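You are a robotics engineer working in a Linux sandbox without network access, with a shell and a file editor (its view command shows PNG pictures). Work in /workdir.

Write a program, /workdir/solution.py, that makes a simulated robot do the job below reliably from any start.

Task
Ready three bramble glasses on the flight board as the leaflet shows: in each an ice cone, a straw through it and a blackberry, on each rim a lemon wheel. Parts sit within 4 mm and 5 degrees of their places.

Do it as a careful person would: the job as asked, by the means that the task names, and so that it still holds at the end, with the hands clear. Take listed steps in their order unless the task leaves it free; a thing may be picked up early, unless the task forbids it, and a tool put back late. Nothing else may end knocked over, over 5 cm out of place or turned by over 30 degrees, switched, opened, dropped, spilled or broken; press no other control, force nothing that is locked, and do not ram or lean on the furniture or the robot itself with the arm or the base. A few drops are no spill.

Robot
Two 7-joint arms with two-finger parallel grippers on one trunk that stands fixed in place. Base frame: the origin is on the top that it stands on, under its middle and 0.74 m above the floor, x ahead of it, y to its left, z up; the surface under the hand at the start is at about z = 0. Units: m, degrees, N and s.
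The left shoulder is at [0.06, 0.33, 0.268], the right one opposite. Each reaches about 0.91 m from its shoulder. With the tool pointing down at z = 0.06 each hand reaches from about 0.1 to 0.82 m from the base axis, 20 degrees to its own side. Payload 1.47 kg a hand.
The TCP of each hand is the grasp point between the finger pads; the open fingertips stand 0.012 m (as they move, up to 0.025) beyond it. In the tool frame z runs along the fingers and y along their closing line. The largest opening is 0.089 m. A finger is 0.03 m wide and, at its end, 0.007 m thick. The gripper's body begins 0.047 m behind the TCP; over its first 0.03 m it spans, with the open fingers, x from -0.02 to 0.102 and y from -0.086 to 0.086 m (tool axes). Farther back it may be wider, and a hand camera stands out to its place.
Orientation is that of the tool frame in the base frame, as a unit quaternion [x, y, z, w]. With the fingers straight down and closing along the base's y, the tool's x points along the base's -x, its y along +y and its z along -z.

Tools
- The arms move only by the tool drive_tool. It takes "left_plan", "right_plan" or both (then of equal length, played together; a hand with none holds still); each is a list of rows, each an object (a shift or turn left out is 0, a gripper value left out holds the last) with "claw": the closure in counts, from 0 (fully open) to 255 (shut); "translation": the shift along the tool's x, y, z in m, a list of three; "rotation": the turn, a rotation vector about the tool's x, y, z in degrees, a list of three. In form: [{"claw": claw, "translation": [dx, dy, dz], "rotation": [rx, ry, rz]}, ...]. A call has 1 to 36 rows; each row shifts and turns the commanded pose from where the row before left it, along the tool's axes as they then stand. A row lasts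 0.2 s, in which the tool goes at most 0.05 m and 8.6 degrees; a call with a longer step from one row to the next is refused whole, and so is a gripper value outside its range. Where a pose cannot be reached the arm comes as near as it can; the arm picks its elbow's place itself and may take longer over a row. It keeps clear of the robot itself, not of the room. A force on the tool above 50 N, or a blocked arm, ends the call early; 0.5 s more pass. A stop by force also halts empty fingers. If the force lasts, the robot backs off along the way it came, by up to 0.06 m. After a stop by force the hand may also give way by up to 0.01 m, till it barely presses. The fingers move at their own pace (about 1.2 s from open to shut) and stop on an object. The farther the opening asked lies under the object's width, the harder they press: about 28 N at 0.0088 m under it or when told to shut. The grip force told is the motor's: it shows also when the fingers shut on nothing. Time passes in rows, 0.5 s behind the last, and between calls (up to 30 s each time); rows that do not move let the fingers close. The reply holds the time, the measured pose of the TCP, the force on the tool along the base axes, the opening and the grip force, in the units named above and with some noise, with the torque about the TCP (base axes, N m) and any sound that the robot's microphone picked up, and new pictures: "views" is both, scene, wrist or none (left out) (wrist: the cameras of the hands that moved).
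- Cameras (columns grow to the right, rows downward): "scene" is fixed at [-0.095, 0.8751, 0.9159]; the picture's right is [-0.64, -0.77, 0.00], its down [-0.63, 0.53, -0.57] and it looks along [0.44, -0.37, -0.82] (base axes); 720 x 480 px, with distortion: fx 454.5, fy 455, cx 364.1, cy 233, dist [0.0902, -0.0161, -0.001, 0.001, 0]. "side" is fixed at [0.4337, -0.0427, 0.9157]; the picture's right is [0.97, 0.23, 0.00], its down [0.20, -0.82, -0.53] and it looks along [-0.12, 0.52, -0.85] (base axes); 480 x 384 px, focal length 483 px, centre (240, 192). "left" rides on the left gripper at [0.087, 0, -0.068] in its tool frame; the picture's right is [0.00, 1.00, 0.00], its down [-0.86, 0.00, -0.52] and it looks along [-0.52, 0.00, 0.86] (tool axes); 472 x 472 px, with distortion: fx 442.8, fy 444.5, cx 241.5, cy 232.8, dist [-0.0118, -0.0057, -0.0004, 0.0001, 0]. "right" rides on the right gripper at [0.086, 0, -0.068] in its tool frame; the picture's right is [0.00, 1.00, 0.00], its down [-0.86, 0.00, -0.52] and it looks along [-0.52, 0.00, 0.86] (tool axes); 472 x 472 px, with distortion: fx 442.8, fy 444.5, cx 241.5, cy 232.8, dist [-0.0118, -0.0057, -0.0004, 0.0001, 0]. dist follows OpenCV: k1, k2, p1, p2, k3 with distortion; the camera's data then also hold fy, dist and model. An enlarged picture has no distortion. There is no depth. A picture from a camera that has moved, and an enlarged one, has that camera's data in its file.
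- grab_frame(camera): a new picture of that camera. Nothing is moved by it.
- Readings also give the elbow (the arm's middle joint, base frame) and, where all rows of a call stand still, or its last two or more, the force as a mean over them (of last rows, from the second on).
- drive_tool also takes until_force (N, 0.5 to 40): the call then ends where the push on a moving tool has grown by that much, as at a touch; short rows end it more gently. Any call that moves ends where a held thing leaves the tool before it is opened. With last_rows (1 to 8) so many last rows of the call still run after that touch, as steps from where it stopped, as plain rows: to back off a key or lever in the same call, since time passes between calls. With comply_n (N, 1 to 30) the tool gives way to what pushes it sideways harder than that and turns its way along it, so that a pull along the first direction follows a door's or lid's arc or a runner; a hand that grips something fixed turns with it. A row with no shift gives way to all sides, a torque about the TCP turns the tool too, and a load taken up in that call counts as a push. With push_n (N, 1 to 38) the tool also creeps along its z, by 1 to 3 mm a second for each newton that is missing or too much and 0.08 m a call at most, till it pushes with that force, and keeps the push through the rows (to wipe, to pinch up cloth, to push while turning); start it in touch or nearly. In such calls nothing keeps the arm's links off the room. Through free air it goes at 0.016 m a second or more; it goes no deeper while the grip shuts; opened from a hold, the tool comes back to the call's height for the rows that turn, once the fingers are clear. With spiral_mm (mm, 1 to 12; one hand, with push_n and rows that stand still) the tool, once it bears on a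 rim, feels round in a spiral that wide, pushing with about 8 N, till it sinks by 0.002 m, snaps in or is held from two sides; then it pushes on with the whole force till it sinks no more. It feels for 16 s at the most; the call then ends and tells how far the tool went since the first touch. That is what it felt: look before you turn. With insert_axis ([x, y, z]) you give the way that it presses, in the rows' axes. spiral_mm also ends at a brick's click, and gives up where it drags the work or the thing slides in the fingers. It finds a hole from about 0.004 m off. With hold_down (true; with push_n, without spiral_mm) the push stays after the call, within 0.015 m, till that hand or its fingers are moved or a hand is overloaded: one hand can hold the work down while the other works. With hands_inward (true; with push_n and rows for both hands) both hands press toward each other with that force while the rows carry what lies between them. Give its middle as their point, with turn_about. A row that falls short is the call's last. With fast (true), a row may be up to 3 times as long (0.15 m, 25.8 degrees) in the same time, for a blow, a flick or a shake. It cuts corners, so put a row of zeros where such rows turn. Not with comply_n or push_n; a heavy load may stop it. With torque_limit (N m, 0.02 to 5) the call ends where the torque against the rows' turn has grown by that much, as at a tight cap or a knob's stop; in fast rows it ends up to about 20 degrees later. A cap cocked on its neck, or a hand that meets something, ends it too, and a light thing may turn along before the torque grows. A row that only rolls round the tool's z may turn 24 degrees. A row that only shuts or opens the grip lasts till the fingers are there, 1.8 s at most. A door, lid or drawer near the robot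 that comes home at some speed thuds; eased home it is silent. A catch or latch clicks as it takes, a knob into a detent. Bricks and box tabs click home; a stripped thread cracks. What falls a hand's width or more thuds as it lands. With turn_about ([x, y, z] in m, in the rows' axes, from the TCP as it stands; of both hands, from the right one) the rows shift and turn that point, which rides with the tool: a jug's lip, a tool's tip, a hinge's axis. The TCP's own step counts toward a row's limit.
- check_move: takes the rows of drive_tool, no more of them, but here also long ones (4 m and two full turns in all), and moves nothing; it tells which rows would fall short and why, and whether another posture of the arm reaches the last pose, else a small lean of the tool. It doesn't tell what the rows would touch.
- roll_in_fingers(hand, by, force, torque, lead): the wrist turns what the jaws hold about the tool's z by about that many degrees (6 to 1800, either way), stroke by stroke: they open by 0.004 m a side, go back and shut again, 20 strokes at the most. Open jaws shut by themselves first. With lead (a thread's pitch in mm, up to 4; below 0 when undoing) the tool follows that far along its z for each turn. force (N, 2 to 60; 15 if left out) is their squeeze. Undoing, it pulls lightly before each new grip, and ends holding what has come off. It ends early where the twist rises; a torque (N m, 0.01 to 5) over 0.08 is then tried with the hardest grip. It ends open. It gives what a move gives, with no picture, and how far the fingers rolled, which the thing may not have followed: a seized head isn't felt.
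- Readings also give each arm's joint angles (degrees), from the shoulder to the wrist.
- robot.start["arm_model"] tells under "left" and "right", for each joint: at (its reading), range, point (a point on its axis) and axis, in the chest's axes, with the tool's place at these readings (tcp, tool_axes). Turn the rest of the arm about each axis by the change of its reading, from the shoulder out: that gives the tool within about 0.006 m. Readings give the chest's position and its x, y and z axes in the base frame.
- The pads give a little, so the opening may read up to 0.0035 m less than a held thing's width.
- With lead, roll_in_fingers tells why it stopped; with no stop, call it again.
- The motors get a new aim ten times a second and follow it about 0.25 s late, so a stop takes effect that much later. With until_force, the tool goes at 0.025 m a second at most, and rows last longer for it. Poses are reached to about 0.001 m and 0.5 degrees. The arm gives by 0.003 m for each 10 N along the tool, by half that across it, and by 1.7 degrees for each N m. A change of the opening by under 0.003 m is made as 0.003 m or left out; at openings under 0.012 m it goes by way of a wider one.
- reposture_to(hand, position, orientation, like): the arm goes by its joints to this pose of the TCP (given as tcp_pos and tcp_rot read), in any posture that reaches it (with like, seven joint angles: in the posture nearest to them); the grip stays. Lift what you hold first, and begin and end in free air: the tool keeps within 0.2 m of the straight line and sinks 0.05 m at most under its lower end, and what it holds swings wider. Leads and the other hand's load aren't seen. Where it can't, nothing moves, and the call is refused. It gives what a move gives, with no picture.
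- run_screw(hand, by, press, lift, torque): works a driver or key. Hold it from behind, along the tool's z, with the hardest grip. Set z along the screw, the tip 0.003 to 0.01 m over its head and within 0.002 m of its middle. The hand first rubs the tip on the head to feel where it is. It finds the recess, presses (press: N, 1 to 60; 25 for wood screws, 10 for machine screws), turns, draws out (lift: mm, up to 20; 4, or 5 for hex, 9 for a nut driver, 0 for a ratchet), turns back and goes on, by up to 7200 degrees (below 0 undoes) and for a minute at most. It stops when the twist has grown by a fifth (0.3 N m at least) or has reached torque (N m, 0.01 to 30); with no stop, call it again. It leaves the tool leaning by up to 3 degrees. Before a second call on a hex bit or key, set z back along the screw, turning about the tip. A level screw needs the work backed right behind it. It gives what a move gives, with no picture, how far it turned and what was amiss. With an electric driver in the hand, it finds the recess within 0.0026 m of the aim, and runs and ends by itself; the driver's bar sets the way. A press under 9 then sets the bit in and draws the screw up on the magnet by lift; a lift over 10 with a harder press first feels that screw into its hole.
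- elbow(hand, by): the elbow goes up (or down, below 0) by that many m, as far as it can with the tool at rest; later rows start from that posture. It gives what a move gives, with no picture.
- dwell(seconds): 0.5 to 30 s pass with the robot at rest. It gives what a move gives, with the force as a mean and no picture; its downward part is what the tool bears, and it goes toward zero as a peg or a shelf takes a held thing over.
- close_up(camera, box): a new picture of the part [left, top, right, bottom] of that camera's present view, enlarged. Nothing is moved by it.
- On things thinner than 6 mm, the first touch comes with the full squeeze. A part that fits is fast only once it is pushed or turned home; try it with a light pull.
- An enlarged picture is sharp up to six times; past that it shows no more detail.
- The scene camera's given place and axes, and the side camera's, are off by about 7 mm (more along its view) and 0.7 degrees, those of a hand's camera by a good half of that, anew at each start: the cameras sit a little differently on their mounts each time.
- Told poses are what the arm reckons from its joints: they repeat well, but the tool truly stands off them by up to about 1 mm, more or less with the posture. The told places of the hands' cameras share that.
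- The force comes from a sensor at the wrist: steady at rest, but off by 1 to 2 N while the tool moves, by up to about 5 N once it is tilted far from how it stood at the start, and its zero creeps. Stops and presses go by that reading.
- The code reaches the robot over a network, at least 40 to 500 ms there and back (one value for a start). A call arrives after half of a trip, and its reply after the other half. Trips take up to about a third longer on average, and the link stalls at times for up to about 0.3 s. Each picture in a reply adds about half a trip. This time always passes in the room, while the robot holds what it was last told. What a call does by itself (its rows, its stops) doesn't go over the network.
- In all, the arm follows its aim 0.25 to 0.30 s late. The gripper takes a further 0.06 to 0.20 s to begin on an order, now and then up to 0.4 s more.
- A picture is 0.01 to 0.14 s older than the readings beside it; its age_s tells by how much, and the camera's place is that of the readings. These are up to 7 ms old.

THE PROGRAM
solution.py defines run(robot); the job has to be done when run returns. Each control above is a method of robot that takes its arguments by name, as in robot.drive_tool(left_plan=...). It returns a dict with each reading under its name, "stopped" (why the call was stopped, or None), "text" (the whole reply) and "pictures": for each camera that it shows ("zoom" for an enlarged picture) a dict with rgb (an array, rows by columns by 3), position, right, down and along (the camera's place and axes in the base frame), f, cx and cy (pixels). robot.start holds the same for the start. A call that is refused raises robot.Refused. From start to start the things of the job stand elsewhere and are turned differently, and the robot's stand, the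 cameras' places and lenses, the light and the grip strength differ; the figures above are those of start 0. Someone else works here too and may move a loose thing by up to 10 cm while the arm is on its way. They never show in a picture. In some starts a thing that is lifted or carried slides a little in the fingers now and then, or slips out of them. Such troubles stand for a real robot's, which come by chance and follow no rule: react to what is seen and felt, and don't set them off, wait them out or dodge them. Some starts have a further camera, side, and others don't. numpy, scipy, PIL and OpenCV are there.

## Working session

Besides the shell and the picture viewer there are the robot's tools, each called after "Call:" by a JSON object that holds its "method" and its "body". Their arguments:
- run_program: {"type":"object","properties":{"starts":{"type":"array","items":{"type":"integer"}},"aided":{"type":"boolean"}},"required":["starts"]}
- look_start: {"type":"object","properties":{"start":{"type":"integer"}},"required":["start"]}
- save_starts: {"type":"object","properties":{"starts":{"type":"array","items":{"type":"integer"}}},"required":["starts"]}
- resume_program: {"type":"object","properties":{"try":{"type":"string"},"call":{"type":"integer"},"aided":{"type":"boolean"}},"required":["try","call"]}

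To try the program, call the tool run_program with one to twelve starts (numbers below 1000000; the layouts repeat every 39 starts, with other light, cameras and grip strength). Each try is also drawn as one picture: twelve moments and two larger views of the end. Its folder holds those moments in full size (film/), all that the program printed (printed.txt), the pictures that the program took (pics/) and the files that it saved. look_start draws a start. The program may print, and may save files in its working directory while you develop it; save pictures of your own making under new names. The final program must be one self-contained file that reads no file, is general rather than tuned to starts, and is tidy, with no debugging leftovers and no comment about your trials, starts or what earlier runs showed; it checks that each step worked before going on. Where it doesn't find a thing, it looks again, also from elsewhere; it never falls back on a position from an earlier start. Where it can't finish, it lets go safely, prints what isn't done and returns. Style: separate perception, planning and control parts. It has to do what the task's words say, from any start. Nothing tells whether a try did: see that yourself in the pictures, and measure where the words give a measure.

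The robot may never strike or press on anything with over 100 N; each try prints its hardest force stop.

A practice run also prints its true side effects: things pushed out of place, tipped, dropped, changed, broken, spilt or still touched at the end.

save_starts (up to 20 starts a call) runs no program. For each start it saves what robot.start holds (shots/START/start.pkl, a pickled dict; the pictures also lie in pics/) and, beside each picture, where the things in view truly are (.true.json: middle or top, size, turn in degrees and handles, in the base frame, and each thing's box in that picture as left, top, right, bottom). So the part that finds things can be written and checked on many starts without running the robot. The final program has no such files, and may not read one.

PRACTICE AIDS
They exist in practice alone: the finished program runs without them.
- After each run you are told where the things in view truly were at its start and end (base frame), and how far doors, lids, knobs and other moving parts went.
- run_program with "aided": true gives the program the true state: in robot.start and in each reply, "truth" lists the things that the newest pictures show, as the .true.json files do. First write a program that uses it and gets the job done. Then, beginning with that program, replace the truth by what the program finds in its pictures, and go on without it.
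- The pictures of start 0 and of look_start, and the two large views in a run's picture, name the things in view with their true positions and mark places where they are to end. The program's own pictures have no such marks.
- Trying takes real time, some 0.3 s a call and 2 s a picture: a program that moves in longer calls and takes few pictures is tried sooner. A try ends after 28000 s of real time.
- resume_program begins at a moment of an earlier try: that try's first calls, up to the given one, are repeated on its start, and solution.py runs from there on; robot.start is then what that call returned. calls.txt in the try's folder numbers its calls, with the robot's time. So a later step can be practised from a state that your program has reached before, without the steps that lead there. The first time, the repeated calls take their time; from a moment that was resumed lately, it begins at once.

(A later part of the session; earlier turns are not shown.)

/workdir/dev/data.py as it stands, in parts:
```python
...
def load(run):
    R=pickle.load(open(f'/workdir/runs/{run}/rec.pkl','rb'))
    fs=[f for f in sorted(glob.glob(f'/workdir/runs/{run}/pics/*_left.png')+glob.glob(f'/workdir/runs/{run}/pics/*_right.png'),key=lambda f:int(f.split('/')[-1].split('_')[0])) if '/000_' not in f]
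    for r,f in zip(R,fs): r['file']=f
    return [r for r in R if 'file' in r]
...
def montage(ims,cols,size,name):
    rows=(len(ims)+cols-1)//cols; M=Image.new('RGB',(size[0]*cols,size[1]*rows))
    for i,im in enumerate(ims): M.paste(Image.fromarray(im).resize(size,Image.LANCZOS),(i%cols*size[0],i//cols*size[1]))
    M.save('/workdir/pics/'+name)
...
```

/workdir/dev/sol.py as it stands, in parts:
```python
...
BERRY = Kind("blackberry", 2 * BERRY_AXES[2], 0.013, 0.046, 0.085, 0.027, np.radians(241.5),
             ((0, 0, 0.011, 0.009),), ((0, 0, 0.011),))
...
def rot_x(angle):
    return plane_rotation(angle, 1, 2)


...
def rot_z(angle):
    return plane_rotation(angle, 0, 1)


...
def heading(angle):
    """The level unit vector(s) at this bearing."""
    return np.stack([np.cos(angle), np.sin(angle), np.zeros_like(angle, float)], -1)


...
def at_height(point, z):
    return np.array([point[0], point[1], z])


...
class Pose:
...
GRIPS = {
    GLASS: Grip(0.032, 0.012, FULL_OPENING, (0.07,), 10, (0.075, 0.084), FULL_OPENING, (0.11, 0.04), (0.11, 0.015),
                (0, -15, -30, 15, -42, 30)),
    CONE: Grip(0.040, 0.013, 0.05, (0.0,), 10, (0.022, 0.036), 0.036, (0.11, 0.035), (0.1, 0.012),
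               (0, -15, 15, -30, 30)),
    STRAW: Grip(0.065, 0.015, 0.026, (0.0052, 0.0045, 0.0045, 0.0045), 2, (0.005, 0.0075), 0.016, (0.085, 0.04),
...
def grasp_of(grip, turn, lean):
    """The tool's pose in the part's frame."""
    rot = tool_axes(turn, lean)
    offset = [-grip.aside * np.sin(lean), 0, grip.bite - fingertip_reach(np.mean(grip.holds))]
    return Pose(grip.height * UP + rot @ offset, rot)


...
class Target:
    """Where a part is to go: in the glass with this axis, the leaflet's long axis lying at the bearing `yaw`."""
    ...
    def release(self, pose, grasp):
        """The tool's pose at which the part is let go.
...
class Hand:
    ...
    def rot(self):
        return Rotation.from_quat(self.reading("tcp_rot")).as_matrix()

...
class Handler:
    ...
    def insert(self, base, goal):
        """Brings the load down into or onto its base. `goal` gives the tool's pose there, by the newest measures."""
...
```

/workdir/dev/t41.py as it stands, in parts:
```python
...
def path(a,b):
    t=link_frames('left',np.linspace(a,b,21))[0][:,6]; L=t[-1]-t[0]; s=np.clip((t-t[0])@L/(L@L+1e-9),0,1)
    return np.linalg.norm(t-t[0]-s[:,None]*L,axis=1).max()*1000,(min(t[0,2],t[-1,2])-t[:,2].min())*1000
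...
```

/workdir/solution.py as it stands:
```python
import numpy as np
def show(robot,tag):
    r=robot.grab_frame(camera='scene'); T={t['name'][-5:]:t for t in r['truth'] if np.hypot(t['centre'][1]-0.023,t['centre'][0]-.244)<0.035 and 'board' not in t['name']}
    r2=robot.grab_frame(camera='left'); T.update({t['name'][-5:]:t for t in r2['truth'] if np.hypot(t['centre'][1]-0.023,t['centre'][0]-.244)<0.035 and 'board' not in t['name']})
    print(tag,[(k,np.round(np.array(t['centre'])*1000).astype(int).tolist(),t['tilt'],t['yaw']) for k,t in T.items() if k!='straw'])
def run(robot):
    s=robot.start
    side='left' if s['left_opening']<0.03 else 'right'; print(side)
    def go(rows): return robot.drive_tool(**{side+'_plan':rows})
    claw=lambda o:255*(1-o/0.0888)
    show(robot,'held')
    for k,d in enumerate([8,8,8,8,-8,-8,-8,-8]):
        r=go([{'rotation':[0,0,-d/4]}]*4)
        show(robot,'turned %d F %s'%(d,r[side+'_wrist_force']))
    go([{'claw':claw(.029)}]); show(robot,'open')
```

Call:
{"method": "resume_program", "body": {"try": "069_start31", "call": 1016, "aided": true}}

```text
start 31: the program ran to its end; ended at 1409 s after 29 calls; force stops 0; side effects: fl cone1 is still touched; picture: runs/070_start31/film.png
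truly, at the start (base frame, m): flight board middle [0.245, 0.023, 0.009], turned 135.0 degrees; serving glass middle [0.216, 0.284, 0.048], turned 4.0 degrees; ice cone middle [0.283, -0.211, 0.054], turned -88.0 degrees; purple straw middle [0.294, -0.314, 0.088], turned -127.0 degrees; garnish blackberry middle [0.473, 0.006, 0.013], turned -17.0 degrees; lemon wheel middle [0.445, 0.208, 0.032], turned 3.0 degrees; serving glass middle [0.433, 0.289, 0.048], turned 179.0 degrees; ice cone middle [0.373, -0.208, 0.054], turned -18.0 degrees; purple straw middle [0.33, -0.342, 0.088], turned -127.0 degrees; garnish blackberry middle [0.468, -0.04, 0.013], turned -8.0 degrees; lemon wheel middle [0.447, 0.163, 0.032], turned 3.0 degrees; serving glass middle [0.321, 0.288, 0.048], turned -89.0 degrees; ice cone middle [0.463, -0.205, 0.054], turned 52.0 degrees; purple straw middle [0.365, -0.369, 0.088], turned -127.0 degrees; garnish blackberry middle [0.462, -0.086, 0.013], turned 1.0 degrees; lemon wheel middle [0.449, 0.119, 0.032], turned 3.0 degrees
truly, at the end (base frame, m): flight board middle [0.245, 0.023, 0.009], turned 135.0 degrees; serving glass middle [0.169, 0.101, 0.059], turned -34.0 degrees; ice cone middle [0.169, 0.102, 0.076], turned -59.0 degrees; garnish blackberry middle [0.195, 0.108, 0.085], turned 111.0 degrees; lemon wheel middle [0.283, -0.048, 0.105], turned -11.0 degrees; serving glass middle [0.322, -0.056, 0.059], turned 89.0 degrees; ice cone middle [0.244, 0.024, 0.076], turned -29.0 degrees; purple straw middle [0.245, 0.024, 0.106], turned -44.0 degrees; garnish blackberry middle [0.271, 0.023, 0.086], turned 94.0 degrees; lemon wheel middle [0.206, 0.03, 0.105], turned -11.0 degrees; serving glass middle [0.244, 0.023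, 0.059], turned -138.0 degrees; ice cone middle [0.324, -0.054, 0.076], turned 61.0 degrees; purple straw middle [0.323, -0.054, 0.106], turned -103.0 degrees; garnish blackberry middle [0.462, -0.086, 0.013], turned 1.0 degrees; lemon wheel middle [0.13, 0.108, 0.105], turned -11.0 degrees; long garnish dish middle [0.468, -0.04, 0.005], turned -97.0 degrees
left
held [(' cone', [244, 24, 76], 0, -29.0), ('berry', [271, 23, 86], 23, 94.0), ('glass', [244, 23, 59], 0, -138.0)]
turned 8 F [-0.2, -0.2, 1.0] [(' cone', [244, 24, 76], 0, -29.0), ('berry', [271, 23, 86], 23, 94.0), ('glass', [244, 23, 59], 0, -138.0)]
turned 8 F [0.1, -0.1, 0.8] [(' cone', [244, 24, 76], 0, -29.0), ('berry', [271, 23, 86], 23, 94.0), ('glass', [244, 23, 59], 0, -138.0)]
turned 8 F [-0.1, 0.0, 0.9] [(' cone', [244, 24, 76], 0, -29.0), ('berry', [271, 23, 86], 23, 94.0), ('glass', [244, 23, 59], 0, -138.0)]
turned 8 F [-0.3, -0.3, 0.9] [(' cone', [244, 24, 76], 0, -29.0), ('berry', [271, 23, 86], 23, 94.0), ('glass', [244, 23, 59], 0, -138.0)]
turned -8 F [0.1, 0.0, 1.2] [(' cone', [244, 24, 76], 0, -29.0), ('berry', [271, 23, 86], 23, 94.0), ('glass', [244, 23, 59], 0, -138.0)]
turned -8 F [0.0, -0.3, 1.1] [(' cone', [244, 24, 76], 0, -29.0), ('berry', [271, 23, 86], 23, 94.0), ('glass', [244, 23, 59], 0, -138.0)]
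turned -8 F [-0.2, -0.1, 0.8] [(' cone', [244, 24, 76], 0, -29.0), ('berry', [271, 23, 86], 23, 94.0), ('glass', [244, 23, 59], 0, -138.0)]
turned -8 F [-0.4, -0.1, 1.0] [(' cone', [244, 24, 76], 0, -29.0), ('berry', [271, 23, 86], 23, 94.0), ('glass', [244, 23, 59], 0, -138.0)]
open [(' cone', [244, 24, 76], 0, -29.0), ('berry', [271, 23, 86], 23, 94.0), ('glass', [244, 23, 59], 0, -138.0)]
```

```bash
cd /workdir && ls runs/070_start31/pics | tail -24 | tr '\n' ' '; tail -30 runs/070_start31/calls.txt | head -8; python3 - <<'P'
import sys,glob; sys.path.insert(0,'dev')
from data import *
fs=sorted(glob.glob('/workdir/runs/070_start31/pics/*_left.png'),key=lambda f:int(f.split('/')[-1].split('_')[0]))[-10:]
montage([np.array(Image.open(f).convert('RGB')) for f in (fs[0],fs[2],fs[4],fs[9])],4,(400,400),'m1.png')
P
```

```text
1089_scene.json 1089_scene.png 1090_left.json 1090_left.png 1092_scene.json 1092_scene.png 1093_left.json 1093_left.png 1095_scene.json 1095_scene.png 1096_left.json 1096_left.png 1098_scene.json 1098_scene.png 1099_left.json 1099_left.png 1101_scene.json 1101_scene.png 1102_left.json 1102_left.png 1104_scene.json 1104_scene.png 1105_left.json 1105_left.png 1016 1387.5 s drive_tool
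1017 1387.7 s grab_frame
1018 1388.1 s grab_frame
1019 1389.8 s drive_tool
1020 1390.1 s grab_frame
1021 1390.5 s grab_frame
1022 1392.2 s drive_tool
1023 1392.4 s grab_frame
```

View /workdir/pics/m1.png

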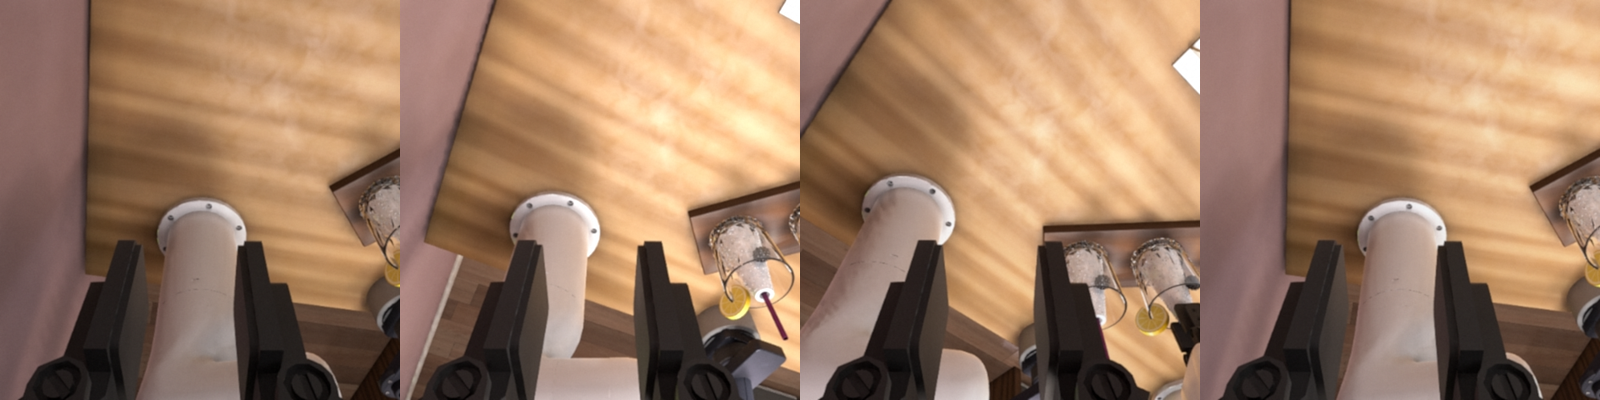

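```bash
cd /workdir && sed -i "s/side='left' if s\['left_opening'\]<0.03 else 'right'/side='right'/; s/camera='left'/camera='right'/" solution.py
```

```text
(no output)
```

Call:
{"method": "resume_program", "body": {"try": "069_start31", "call": 1016, "aided": true}}

```text
start 31: the program ran to its end; ended at 1410 s after 29 calls; force stops 0; side effects: none; picture: runs/071_start31/film.png
truly, at the start (base frame, m): flight board middle [0.245, 0.023, 0.009], turned 135.0 degrees; serving glass middle [0.216, 0.284, 0.048], turned 4.0 degrees; ice cone middle [0.283, -0.211, 0.054], turned -88.0 degrees; purple straw middle [0.294, -0.314, 0.088], turned -127.0 degrees; garnish blackberry middle [0.473, 0.006, 0.013], turned -17.0 degrees; lemon wheel middle [0.445, 0.208, 0.032], turned 3.0 degrees; serving glass middle [0.433, 0.289, 0.048], turned 179.0 degrees; ice cone middle [0.373, -0.208, 0.054], turned -18.0 degrees; purple straw middle [0.33, -0.342, 0.088], turned -127.0 degrees; garnish blackberry middle [0.468, -0.04, 0.013], turned -8.0 degrees; lemon wheel middle [0.447, 0.163, 0.032], turned 3.0 degrees; serving glass middle [0.321, 0.288, 0.048], turned -89.0 degrees; ice cone middle [0.463, -0.205, 0.054], turned 52.0 degrees; purple straw middle [0.365, -0.369, 0.088], turned -127.0 degrees; garnish blackberry middle [0.462, -0.086, 0.013], turned 1.0 degrees; lemon wheel middle [0.449, 0.119, 0.032], turned 3.0 degrees
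truly, at the end (base frame, m): flight board middle [0.245, 0.023, 0.009], turned 135.0 degrees; serving glass middle [0.169, 0.101, 0.059], turned -34.0 degrees; ice cone middle [0.169, 0.102, 0.076], turned -59.0 degrees; purple straw middle [0.17, 0.103, 0.106], turned -10.0 degrees; garnish blackberry middle [0.195, 0.108, 0.085], turned 111.0 degrees; lemon wheel middle [0.283, -0.048, 0.105], turned -11.0 degrees; serving glass middle [0.322, -0.056, 0.059], turned 89.0 degrees; ice cone middle [0.242, 0.024, 0.076], turned -28.0 degrees; purple straw middle [0.243, 0.024, 0.106], turned -44.0 degrees; garnish blackberry middle [0.271, 0.023, 0.075], turned 96.0 degrees; lemon wheel middle [0.206, 0.03, 0.105], turned -11.0 degrees; serving glass middle [0.244, 0.023, 0.059], turned -138.0 degrees; ice cone middle [0.324, -0.054, 0.076], turned 61.0 degrees; purple straw middle [0.323, -0.054, 0.106], turned -103.0 degrees; garnish blackberry middle [0.462, -0.086, 0.013], turned 1.0 degrees; lemon wheel middle [0.13, 0.108, 0.105], turned -11.0 degrees
right
held [(' cone', [244, 24, 76], 0, -29.0), ('berry', [271, 23, 86], 23, 94.0), ('glass', [244, 23, 59], 0, -138.0)]
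turned 8 F [-0.5, -0.2, 0.3] [(' cone', [244, 24, 76], 0, -21.0), ('berry', [271, 24, 83], 27, 96.0), ('glass', [244, 23, 59], 0, -138.0)]
turned 8 F [-0.2, -0.4, 0.2] [(' cone', [244, 24, 76], 0, -13.0), ('berry', [271, 24, 81], 30, 96.0), ('glass', [244, 23, 59], 0, -138.0)]
turned 8 F [-0.9, -0.4, 0.2] [(' cone', [243, 23, 76], 0, -5.0), ('berry', [271, 24, 81], 30, 97.0), ('glass', [244, 23, 59], 0, -138.0)]
turned 8 F [-0.7, -0.5, 0.3] [(' cone', [243, 24, 76], 1, 3.0), ('glass', [244, 23, 59], 0, -138.0)]
turned -8 F [-0.5, -0.3, 0.2] [(' cone', [243, 24, 76], 1, -5.0), ('glass', [244, 23, 59], 0, -138.0)]
turned -8 F [-0.2, 0.0, 0.3] [(' cone', [243, 24, 76], 1, -13.0), ('glass', [244, 23, 59], 0, -138.0), ('berry', [271, 23, 79], 29, 96.0)]
turned -8 F [-0.9, -0.2, 0.5] [(' cone', [243, 24, 76], 1, -21.0), ('berry', [271, 23, 78], 29, 96.0), ('glass', [244, 23, 59], 0, -138.0)]
turned -8 F [-0.9, 0.2, 0.6] [(' cone', [243, 23, 76], 1, -29.0), ('berry', [271, 23, 78], 29, 97.0), ('glass', [244, 23, 59], 0, -138.0)]
open [(' cone', [242, 24, 76], 0, -28.0), ('berry', [271, 23, 75], 30, 96.0), ('glass', [244, 23, 59], 0, -138.0)]
```

```bash
cd /workdir && cat > dev/t46.py <<'P'
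import sys; sys.path.insert(0,'/workdir/dev')
import sol
from sol import *
grip=GRIPS[BERRY]
for lead in (.0029,.004):
  sol.CONE_LEAD=lead; print('lead',lead,'  place lean(out):',list(range(-60,61,15)))
  for lean in (-45,-30,-15,0,15,30,45):
    row={}
    for roll in range(-120,121,15):
        d=BERRY.bearing; T=Target(BERRY,np.zeros(3),0.0)
        pose=Pose(at_height(np.zeros(3),.085)+.027*heading(d),rot_z(d+np.pi/2)@rot_x(np.radians(roll)))
        g=grasp_of(grip,np.pi/2,np.radians(lean)); tool=T.release(pose,g); L=round(np.degrees(np.arcsin(tool.rot[:,2]@heading(d))))
        if abs(L)<=60 and tool.rot[2,2]<0: row[L]=(tool.pos-(pose@g).pos)[2]*1000
    print('pick %3d'%lean,' '.join('%5.1f'%row.get(L,0) for L in range(-60,61,15)))
P
python3 dev/t46.py; grep -n "GLASS_SOLID\|SEAT_RADIUS" parts/*.py | head; sed -n 1,30p dev/tfacet.py
```

```text
lead 0.0029   place lean(out): [-60, -45, -30, -15, 0, 15, 30, 45, 60]
pick -45  27.2  28.0  34.5  39.7  45.0  51.3  56.9  57.2  58.5
pick -30  30.7  30.8  34.7  39.8  45.0  50.5  52.7  53.7  55.0
pick -15  34.6  34.6  34.2  40.0  45.0  45.0  46.0  48.5  51.1
pick   0  38.8  37.2  34.7  31.5  32.9  31.1  38.6  43.1  47.0
pick  15  41.9  39.8  36.5  32.5  27.8  26.7  31.2  37.8  42.8
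pick  30  44.8  42.2  38.2  33.3  27.8  26.5  26.2  30.8  38.3
pick  45  47.3  44.2  39.7  34.1  27.8  27.0  26.0  24.9  30.9
lead 0.004   place lean(out): [-60, -45, -30, -15, 0, 15, 30, 45, 60]
pick -45  27.2  29.7  35.7  40.3  45.0  51.3  56.9  58.6  59.5
pick -30  30.7  30.8  35.3  40.4  45.0  50.5  55.4  55.1  56.0
pick -15  34.6  34.6  35.1  40.0  45.0  49.7  48.6  49.9  52.1
pick   0  38.8  37.2  34.7  36.2  38.3  36.3  41.5  44.5  48.0
pick  15  41.9  39.8  36.5  32.5  27.8  26.7  34.5  39.4  43.8
pick  30  44.8  42.2  38.2  33.3  27.8  26.5  26.2  35.3  39.9
pick  45  47.3  44.2  39.7  34.1  27.8  27.0  26.0  26.4  35.9
parts/00_head.py:25:SEAT_PITCH, SEAT_RADIUS, SEAT_FLOOR = 0.11, 0.0372, 0.011
parts/23_fit.py:19:GLASS_SOLID = np.vstack([circle(SEAT_RADIUS, -GLASS_HEIGHT / 2), circle(RIM_RADIUS + LIP_RADIUS, GLASS_HEIGHT / 2)])
parts/23_fit.py:20:SOLIDS = {GLASS: GLASS_SOLID, CONE: CONE_SOLID, STRAW: STRAW_SOLID, WHEEL: WHEEL_SOLID, BERRY: BERRY_SOLID}
parts/23_fit.py:73:        traces.append(silhouette_trace(view, pose, GLASS_SOLID * [0.96, 0.96, 1], (("grey", 0, 0),)))
parts/23_fit.py:110:    seats = [ring_trace(view, pose, circle(SEAT_RADIUS, BOARD_TOP / 2) + [k * SEAT_PITCH, 0, 0], (("grey", -1, 0),), 0.5)
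import sys,glob,pickle,numpy as np
rows=[]
for d in sorted(glob.glob('/workdir/runs/*')):
    if d[14:17]=='046': continue
    try: R=pickle.load(open(d+'/rec.pkl','rb'))
    except Exception: continue
    seen=[]
    for r in R:
        T=isinstance(r,dict) and r.get('truth') or []
        for b in T:
            if 'berry' in b['name'] and .06<b['centre'][2]<.104:
                near=lambda n,l:[t for t in T if t['name']==n and np.hypot(*(np.array(t['centre'])-b['centre'])[:2])<l and .05<t['centre'][2]<.08]
                g,c=near('serving glass',.033),near('ice cone',.033)
                if g and c and g[0]['centre'][2]>.055 and not any(np.hypot(*(np.array(s)-b['centre'])[:2])<.02 for s in seen):
                    seen.append(b['centre']); g,c=g[0],c[0]
                    ang=lambda t:np.degrees(np.arctan2(*(np.array(b['centre'])-t['centre'])[1::-1]))-t['yaw']
                    rows.append((d[14:],ang(g),ang(c),b['tilt'],b['centre'][2]))
print(len(rows))
A=np.radians([r[1:3] for r in rows])
for k,n in enumerate(('glass','cone')):
    print(n,[(N,round(abs(z),2),round(np.degrees(np.angle(z))/N,1)) for N in range(6,41) for z in [np.exp(1j*N*A[:,k]).mean()] if abs(z)>.2])
print(sorted(r[3] for r in rows))
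pickle.dump(rows,open('/tmp/facet.pkl','wb'))
```

```bash
cd /workdir && python3 dev/tfacet.py | cut -c1-600; python3 - <<'P'
import pickle,numpy as np
rows=pickle.load(open('/tmp/facet.pkl','rb'))
print([(r[0][4:].replace('start',''),round((r[1]+7.5)%15-7.5),round(r[2]%30-15)) for r in rows[-60:]])
P
```

```text
175
glass []
cone [(12, np.float64(0.72), np.float64(14.7)), (21, np.float64(0.24), np.float64(-2.7)), (24, np.float64(0.44), np.float64(-0.2)), (36, np.float64(0.27), np.float64(4.2))]
[8, 13, 18, 18, 18, 18, 18, 18, 18, 18, 18, 18, 18, 18, 18, 18, 18, 18, 18, 18, 18, 18, 19, 19, 19, 19, 19, 19, 19, 19, 19, 19, 19, 19, 19, 19, 19, 19, 19, 19, 19, 19, 19, 19, 19, 20, 20, 21, 21, 21, 21, 21, 22, 22, 22, 22, 22, 22, 23, 23, 23, 24, 24, 24, 24, 24, 25, 25, 25, 25, 25, 25, 25, 25, 25, 25, 26, 26, 26, 26, 26, 26, 26, 26, 26, 26, 26, 26, 27, 27, 27, 27, 27, 28, 28, 28, 28, 28, 28, 28, 28, 29, 29, 29, 29, 30, 30, 30, 30, 30, 30, 30, 30, 30, 30, 30, 31, 31, 31, 32, 32, 32, 33, 33, 33, 33, 33, 33, 34, 34, 34, 34, 34, 35, 36, 36, 36, 36, 36, 37, 37, 37, 37, 37, 37, 38, 38, 38, 38, 38, 
[('61', 6, -2), ('73', -1, 1), ('73', 6, 3), ('73', -2, 5), ('74', 0, -3), ('74', 6, 0), ('74', -1, 1), ('16', 3, -2), ('16', 4, -4), ('16', -4, 7), ('18', 6, 0), ('18', 0, -3), ('18', -2, -2), ('19', -5, -2), ('19', 5, 1), ('19', 3, 3), ('20', 6, 3), ('20', -3, 2), ('20', 6, 0), ('21', 5, -1), ('21', 5, -2), ('21', 4, -2), ('23', 2, -1), ('23', -4, 1), ('23', 2, -2), ('24', -3, -2), ('24', 1, 2), ('24', 3, -1), ('25', 5, -4), ('25', -3, -1), ('25', -3, 0), ('27', 3, -3), ('27', -4, -2), ('27', -1, -8), ('28', 3, -2), ('28', -3, 1), ('28', -4, 1), ('29', -3, -4), ('29', 6, -3), ('29', 6, 0), ('30', 4, 1), ('30', -2, -3), ('30', -2, -5), ('30', 1, -4), ('30', -1, -1), ('30', -1, -1), ('31',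 4, -3), ('31', 3, 12), ('31', 4, 1), ('32', -7, -3), ('32', 7, -4), ('33', 3, 0), ('33', 2, 1), ('33', -3, -3), ('36', 2, -2), ('36', 1, -1), ('36', -1, -2), ('37', -6, -6), ('37', -1, -6), ('37', 5, -8)]
```

```bash
cd /workdir && sed -n '990,996p' runs/069_start31/calls.txt; cat > solution.py <<'P'
import numpy as np
def show(robot,tag):
    r=robot.grab_frame(camera='scene'); T={t['name'][-5:]:t for t in r['truth'] if np.hypot(t['centre'][1]-0.023,t['centre'][0]-.244)<0.035 and 'board' not in t['name']}
    r2=robot.grab_frame(camera='right'); T.update({t['name'][-5:]:t for t in r2['truth'] if np.hypot(t['centre'][1]-0.023,t['centre'][0]-.244)<0.035 and 'board' not in t['name']})
    print(tag,[(k,np.round(np.array(t['centre'])*1000).astype(int).tolist(),t['tilt'],t['yaw']) for k,t in T.items() if k!='straw'])
def run(robot):
    s=robot.start
    side='right'; print(s['right_tcp_pos'],s['right_tcp_rot'],s['right_opening'])
    def go(rows): return robot.drive_tool(**{side+'_plan':rows})
    claw=lambda o:255*(1-o/0.0888)
    show(robot,'held')
    print(go([{'claw':claw(.026)}])['right_opening']); show(robot,'open')
P
```

```text
990 1350.2 s drive_tool
991 1351.2 s drive_tool
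992 1352.3 s drive_tool
993 1353.2 s drive_tool
994 1354.8 s drive_tool
995 1356.5 s drive_tool
996 1358.1 s reposture_to
```

Call:
{"method": "resume_program", "body": {"try": "069_start31", "call": 993, "aided": true}}

```text
start 31: the program ran to its end; ended at 1356 s after 5 calls; force stops 0; side effects: none; picture: runs/072_start31/film.png
truly, at the start (base frame, m): flight board middle [0.245, 0.023, 0.009], turned 135.0 degrees; serving glass middle [0.216, 0.284, 0.048], turned 4.0 degrees; ice cone middle [0.283, -0.211, 0.054], turned -88.0 degrees; purple straw middle [0.294, -0.314, 0.088], turned -127.0 degrees; garnish blackberry middle [0.473, 0.006, 0.013], turned -17.0 degrees; lemon wheel middle [0.445, 0.208, 0.032], turned 3.0 degrees; serving glass middle [0.433, 0.289, 0.048], turned 179.0 degrees; ice cone middle [0.373, -0.208, 0.054], turned -18.0 degrees; purple straw middle [0.33, -0.342, 0.088], turned -127.0 degrees; garnish blackberry middle [0.468, -0.04, 0.013], turned -8.0 degrees; lemon wheel middle [0.447, 0.163, 0.032], turned 3.0 degrees; serving glass middle [0.321, 0.288, 0.048], turned -89.0 degrees; ice cone middle [0.463, -0.205, 0.054], turned 52.0 degrees; purple straw middle [0.365, -0.369, 0.088], turned -127.0 degrees; garnish blackberry middle [0.462, -0.086, 0.013], turned 1.0 degrees; lemon wheel middle [0.449, 0.119, 0.032], turned 3.0 degrees
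truly, at the end (base frame, m): flight board middle [0.245, 0.023, 0.009], turned 135.0 degrees; serving glass middle [0.169, 0.101, 0.059], turned -34.0 degrees; ice cone middle [0.169, 0.102, 0.076], turned -59.0 degrees; purple straw middle [0.17, 0.103, 0.106], turned -10.0 degrees; garnish blackberry middle [0.195, 0.108, 0.085], turned 111.0 degrees; lemon wheel middle [0.283, -0.048, 0.105], turned -11.0 degrees; serving glass middle [0.322, -0.056, 0.059], turned 89.0 degrees; ice cone middle [0.244, 0.024, 0.076], turned -30.0 degrees; purple straw middle [0.246, 0.024, 0.106], turned -44.0 degrees; garnish blackberry middle [0.271, 0.027, 0.088], turned 97.0 degrees; lemon wheel middle [0.206, 0.03, 0.105], turned -11.0 degrees; serving glass middle [0.244, 0.023, 0.059], turned -138.0 degrees; ice cone middle [0.324, -0.054, 0.076], turned 61.0 degrees; purple straw middle [0.323, -0.054, 0.106], turned -103.0 degrees; garnish blackberry middle [0.462, -0.086, 0.013], turned 1.0 degrees; lemon wheel middle [0.13, 0.108, 0.105], turned -11.0 degrees
[0.2768, 0.0328, 0.1369] [-0.139, 0.982, -0.019, -0.127] 0.0224
held [(' cone', [246, 24, 76], 0, -30.0), ('berry', [270, 31, 117], 15, 105.0), ('glass', [244, 23, 59], 0, -138.0)]
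0.0259
open [(' cone', [244, 24, 76], 0, -30.0), ('berry', [271, 27, 88], 30, 97.0), ('glass', [244, 23, 59], 0, -138.0)]
```

```bash
cd /workdir && wc -l parts/*.py && cat parts/00_head.py parts/10_geometry.py
```

```text
    73 parts/00_head.py
   133 parts/10_geometry.py
   137 parts/20_view.py
   130 parts/22_search.py
   265 parts/23_fit.py
   151 parts/24_find.py
   127 parts/25_fallen.py
   121 parts/26_scene.py
   365 parts/30_planning.py
   223 parts/35_handling.py
   303 parts/40_control.py
   753 parts/50_job.py
  2781 total
"""Readies three bramble glasses on the flight board, in the order that the leaflet shows.

Parts of this file: measures, geometry, perception, planning, control, and the job itself.
Lengths are in m, angles in rad unless a name says otherwise; places are in the base frame.
"""
import copy
from collections import Counter
from contextlib import suppress
from dataclasses import dataclass, field, replace
from functools import cached_property
from itertools import product

import cv2
import numpy as np
from scipy import ndimage
from scipy.optimize import least_squares
from scipy.spatial import ConvexHull
from scipy.spatial.transform import Rotation

# ======================================================================================
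# Measures of the parts, and their places according to the leaflet
# ======================================================================================

BOARD_LENGTH, BOARD_WIDTH, BOARD_TOP = 0.33, 0.11, 0.018
SEAT_PITCH, SEAT_RADIUS, SEAT_FLOOR = 0.11, 0.0372, 0.011
GLASS_HEIGHT, RIM_RADIUS, LIP_RADIUS = 0.096, 0.0396, 0.0012
CONE_HEIGHT, CONE_FOOT_RADIUS, CONE_TOP_RADIUS = 0.1, 0.028, 0.0108
CONE_TAPER, CONE_FLAT = (CONE_FOOT_RADIUS - CONE_TOP_RADIUS) / CONE_HEIGHT, np.radians(30)     # it has twelve flats
FUNNEL_RADIUS, FUNNEL_DEPTH, CONE_BORE = 0.0062, 0.005, 0.004
STRAW_LENGTH, STRAW_RADIUS, STRAW_BORE = 0.16, 0.003, 0.0024
WHEEL_RADIUS, WHEEL_THICKNESS, SLOT_END = 0.021, 0.007, 0.002
BERRY_AXES, BERRY_LOOK = np.array([0.011, 0.0095, 0.009]), 0.945      # its knobbly outline looks that much smaller

RIM_HEIGHT = SEAT_FLOOR + GLASS_HEIGHT      # of a seated glass
WEDGE_RATIO = 5.1       # a berry between cone and glass sinks this many times as far as the cone moves away
CONE_LEAD = 0.0029      # a cone is first set this far toward the berry's side
GLASS_LAG = 0.0008      # the straw stays behind when that cone is drawn back; the glass makes up for half of it
TOLERANCE, ANGLE_TOLERANCE = 0.004, np.radians(5)


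@dataclass(frozen=True, eq=False)
class Kind:
    """A kind of part. Its own z is up when it stands; the origin is its middle."""
    name: str
    height: float
    stock_height: float     # of its middle, where it is laid out
    pitch: float            # between neighbours in their holder
    final_height: float     # of its middle, when it is in place
    offset: float           # of its place from the glass's axis
    bearing: float          # of its place, from the board's long axis
    posts: tuple            # upright cylinders that cover it: x, y, radius, top
    balls: tuple            # balls that cover it: x, z, radius


BOARD = Kind("flight board", BOARD_TOP, 0.009, 0.0, 0.009, 0.0, 0.0,
             tuple((x, 0, BOARD_WIDTH / 2, BOARD_TOP / 2) for x in np.linspace(-0.112, 0.112, 9))
             + tuple((x * (BOARD_LENGTH / 2 - inset), y * (BOARD_WIDTH / 2 - inset), inset + 0.002, BOARD_TOP / 2)
                     for x, y, inset in product((-1, 1), (-1, 1), (0.008, 0.024))), ())
GLASS = Kind("glass", GLASS_HEIGHT, 0.048, 0.14, 0.059, 0.0, 0.0, ((0, 0, 0.041, 0.048),),
             ((0, -0.026, 0.043), (0, 0.026, 0.046)))
CONE = Kind("ice cone", CONE_HEIGHT, 0.054, 0.09, 0.076, 0.0, 0.0,
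            ((0, 0, 0.0125, 0.05), (0, 0, 0.0155, 0.04), (0, 0, 0.021, 0.022), (0, 0, 0.029, -0.01)),
            ((0, -0.037, 0.031), (0, 0, 0.024), (0, 0.035, 0.017)))
STRAW = Kind("straw", STRAW_LENGTH, 0.088, 0.045, 0.106, 0.0, 0.0, ((0, 0, 0.004, 0.08),),
             tuple((0, z, 0.005) for z in np.arange(-0.077, 0.08, 0.014)))
WHEEL = Kind("lemon wheel", 2 * WHEEL_RADIUS, 0.032, 0.045, 0.105, RIM_RADIUS, np.radians(34.4),
             tuple((x, 0, 0.005, 0.021 if abs(x) < 0.01 else 0.015) for x in (-0.017, -0.008, 0, 0.008, 0.017)),
             ((0, 0, 0.021),))
BERRY = Kind("blackberry", 2 * BERRY_AXES[2], 0.013, 0.046, 0.085, 0.027, np.radians(241.5),
             ((0, 0, 0.011, 0.009),), ((0, 0, 0.011),))
KINDS = (GLASS, CONE, STRAW, WHEEL, BERRY)      # in the leaflet's order
RESTS_ON = {GLASS: (), CONE: (GLASS,), STRAW: (GLASS, CONE), WHEEL: (GLASS,), BERRY: (GLASS, CONE)}

# ======================================================================================
# Geometry
# ======================================================================================

UP = np.array([0.0, 0.0, 1.0])
LEANING, LYING = 0.2, 0.6       # tilts from which a part no longer counts as upright, and as standing


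def plane_rotation(angle, i, j):
    angle = np.asarray(angle, float)
    m = np.zeros(angle.shape + (3, 3))
    m[..., 3 - i - j, 3 - i - j] = 1
    m[..., i, i] = m[..., j, j] = np.cos(angle)
    m[..., j, i] = np.sin(angle)
    m[..., i, j] = -np.sin(angle)
    return m


def rot_x(angle):
    return plane_rotation(angle, 1, 2)


def rot_y(angle):
    return plane_rotation(angle, 2, 0)


def rot_z(angle):
    return plane_rotation(angle, 0, 1)


def rotvec_of(matrix):
    return Rotation.from_matrix(matrix).as_rotvec()


def matrix_of(rotvec):
    return Rotation.from_rotvec(rotvec).as_matrix()


def wrap(angle, period=2 * np.pi):
    return (angle + period / 2) % period - period / 2


def unit(v):
    return v / np.linalg.norm(v, axis=-1, keepdims=True)


def heading(angle):
    """The level unit vector(s) at this bearing."""
    return np.stack([np.cos(angle), np.sin(angle), np.zeros_like(angle, float)], -1)


def bearing(v):
    return np.arctan2(v[..., 1], v[..., 0])


def at_height(point, z):
    return np.array([point[0], point[1], z])


def level_distance(a, b):
    return float(np.hypot(a[0] - b[0], a[1] - b[1]))


def tool_axes(camera_bearing, lean=0.0):
    """Fingers down, the camera toward `camera_bearing`, the wrist leaning that way by `lean`."""
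    return rot_z(camera_bearing) @ rot_y(lean) @ np.diag([1.0, -1.0, -1.0])


@dataclass(eq=False)
class Pose:
    pos: np.ndarray
    rot: np.ndarray

    def __matmul__(self, other):
        return Pose(self.pos + self.rot @ other.pos, self.rot @ other.rot)

    def inverse(self):
        return Pose(-self.pos @ self.rot, self.rot.T)

    def apply(self, points):
        return self.pos + np.asarray(points) @ self.rot.T

    def shifted(self, by):
        return Pose(self.pos + by, self.rot)

    @property
    def yaw(self):
        return float(bearing(self.rot[:, 0]))

    @property
    def tilt(self):
        return float(np.arccos(np.clip(self.rot[2, 2], -1, 1)))


def standing(pos, yaw=0.0):
    return Pose(np.asarray(pos, float), rot_z(yaw))


@dataclass(eq=False)
class Part:
    kind: Kind
    pose: Pose
    felt: bool = False      # of a cone: whether a flat is known to face along its x
    checked: bool = False   # whether it was seen to be in its place
    misses: int = 0         # how often the fingers have gone for it in vain
    baffled: list = field(default_factory=list)     # the sides whose arms have found no way with it

    @property
    def pos(self):
        return self.pose.pos

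    @property
    def upright(self):
        return self.pose.tilt < LEANING

    @property
    def lying(self):
        """A wheel that has rolled on its edge does not lie."""
        return abs(self.pose.rot[2, 1]) > np.sin(LYING) if self.kind is WHEEL else self.pose.tilt > LYING

    def balls(self):
        shape = np.array(self.kind.balls)
        return np.c_[self.pose.apply(shape[:, [0, 0, 1]] * [1, 0, 1]), shape[:, 2]]

    def posts(self):
        if not self.upright:
            balls = self.balls()
            return np.c_[balls[:, :2], balls[:, 3], balls[:, 2] + balls[:, 3]]
        shape = np.array(self.kind.posts)
        tops = self.pose.apply(shape[:, [0, 1, 3]])
        return np.c_[tops[:, :2], shape[:, 2], tops[:, 2]]
```

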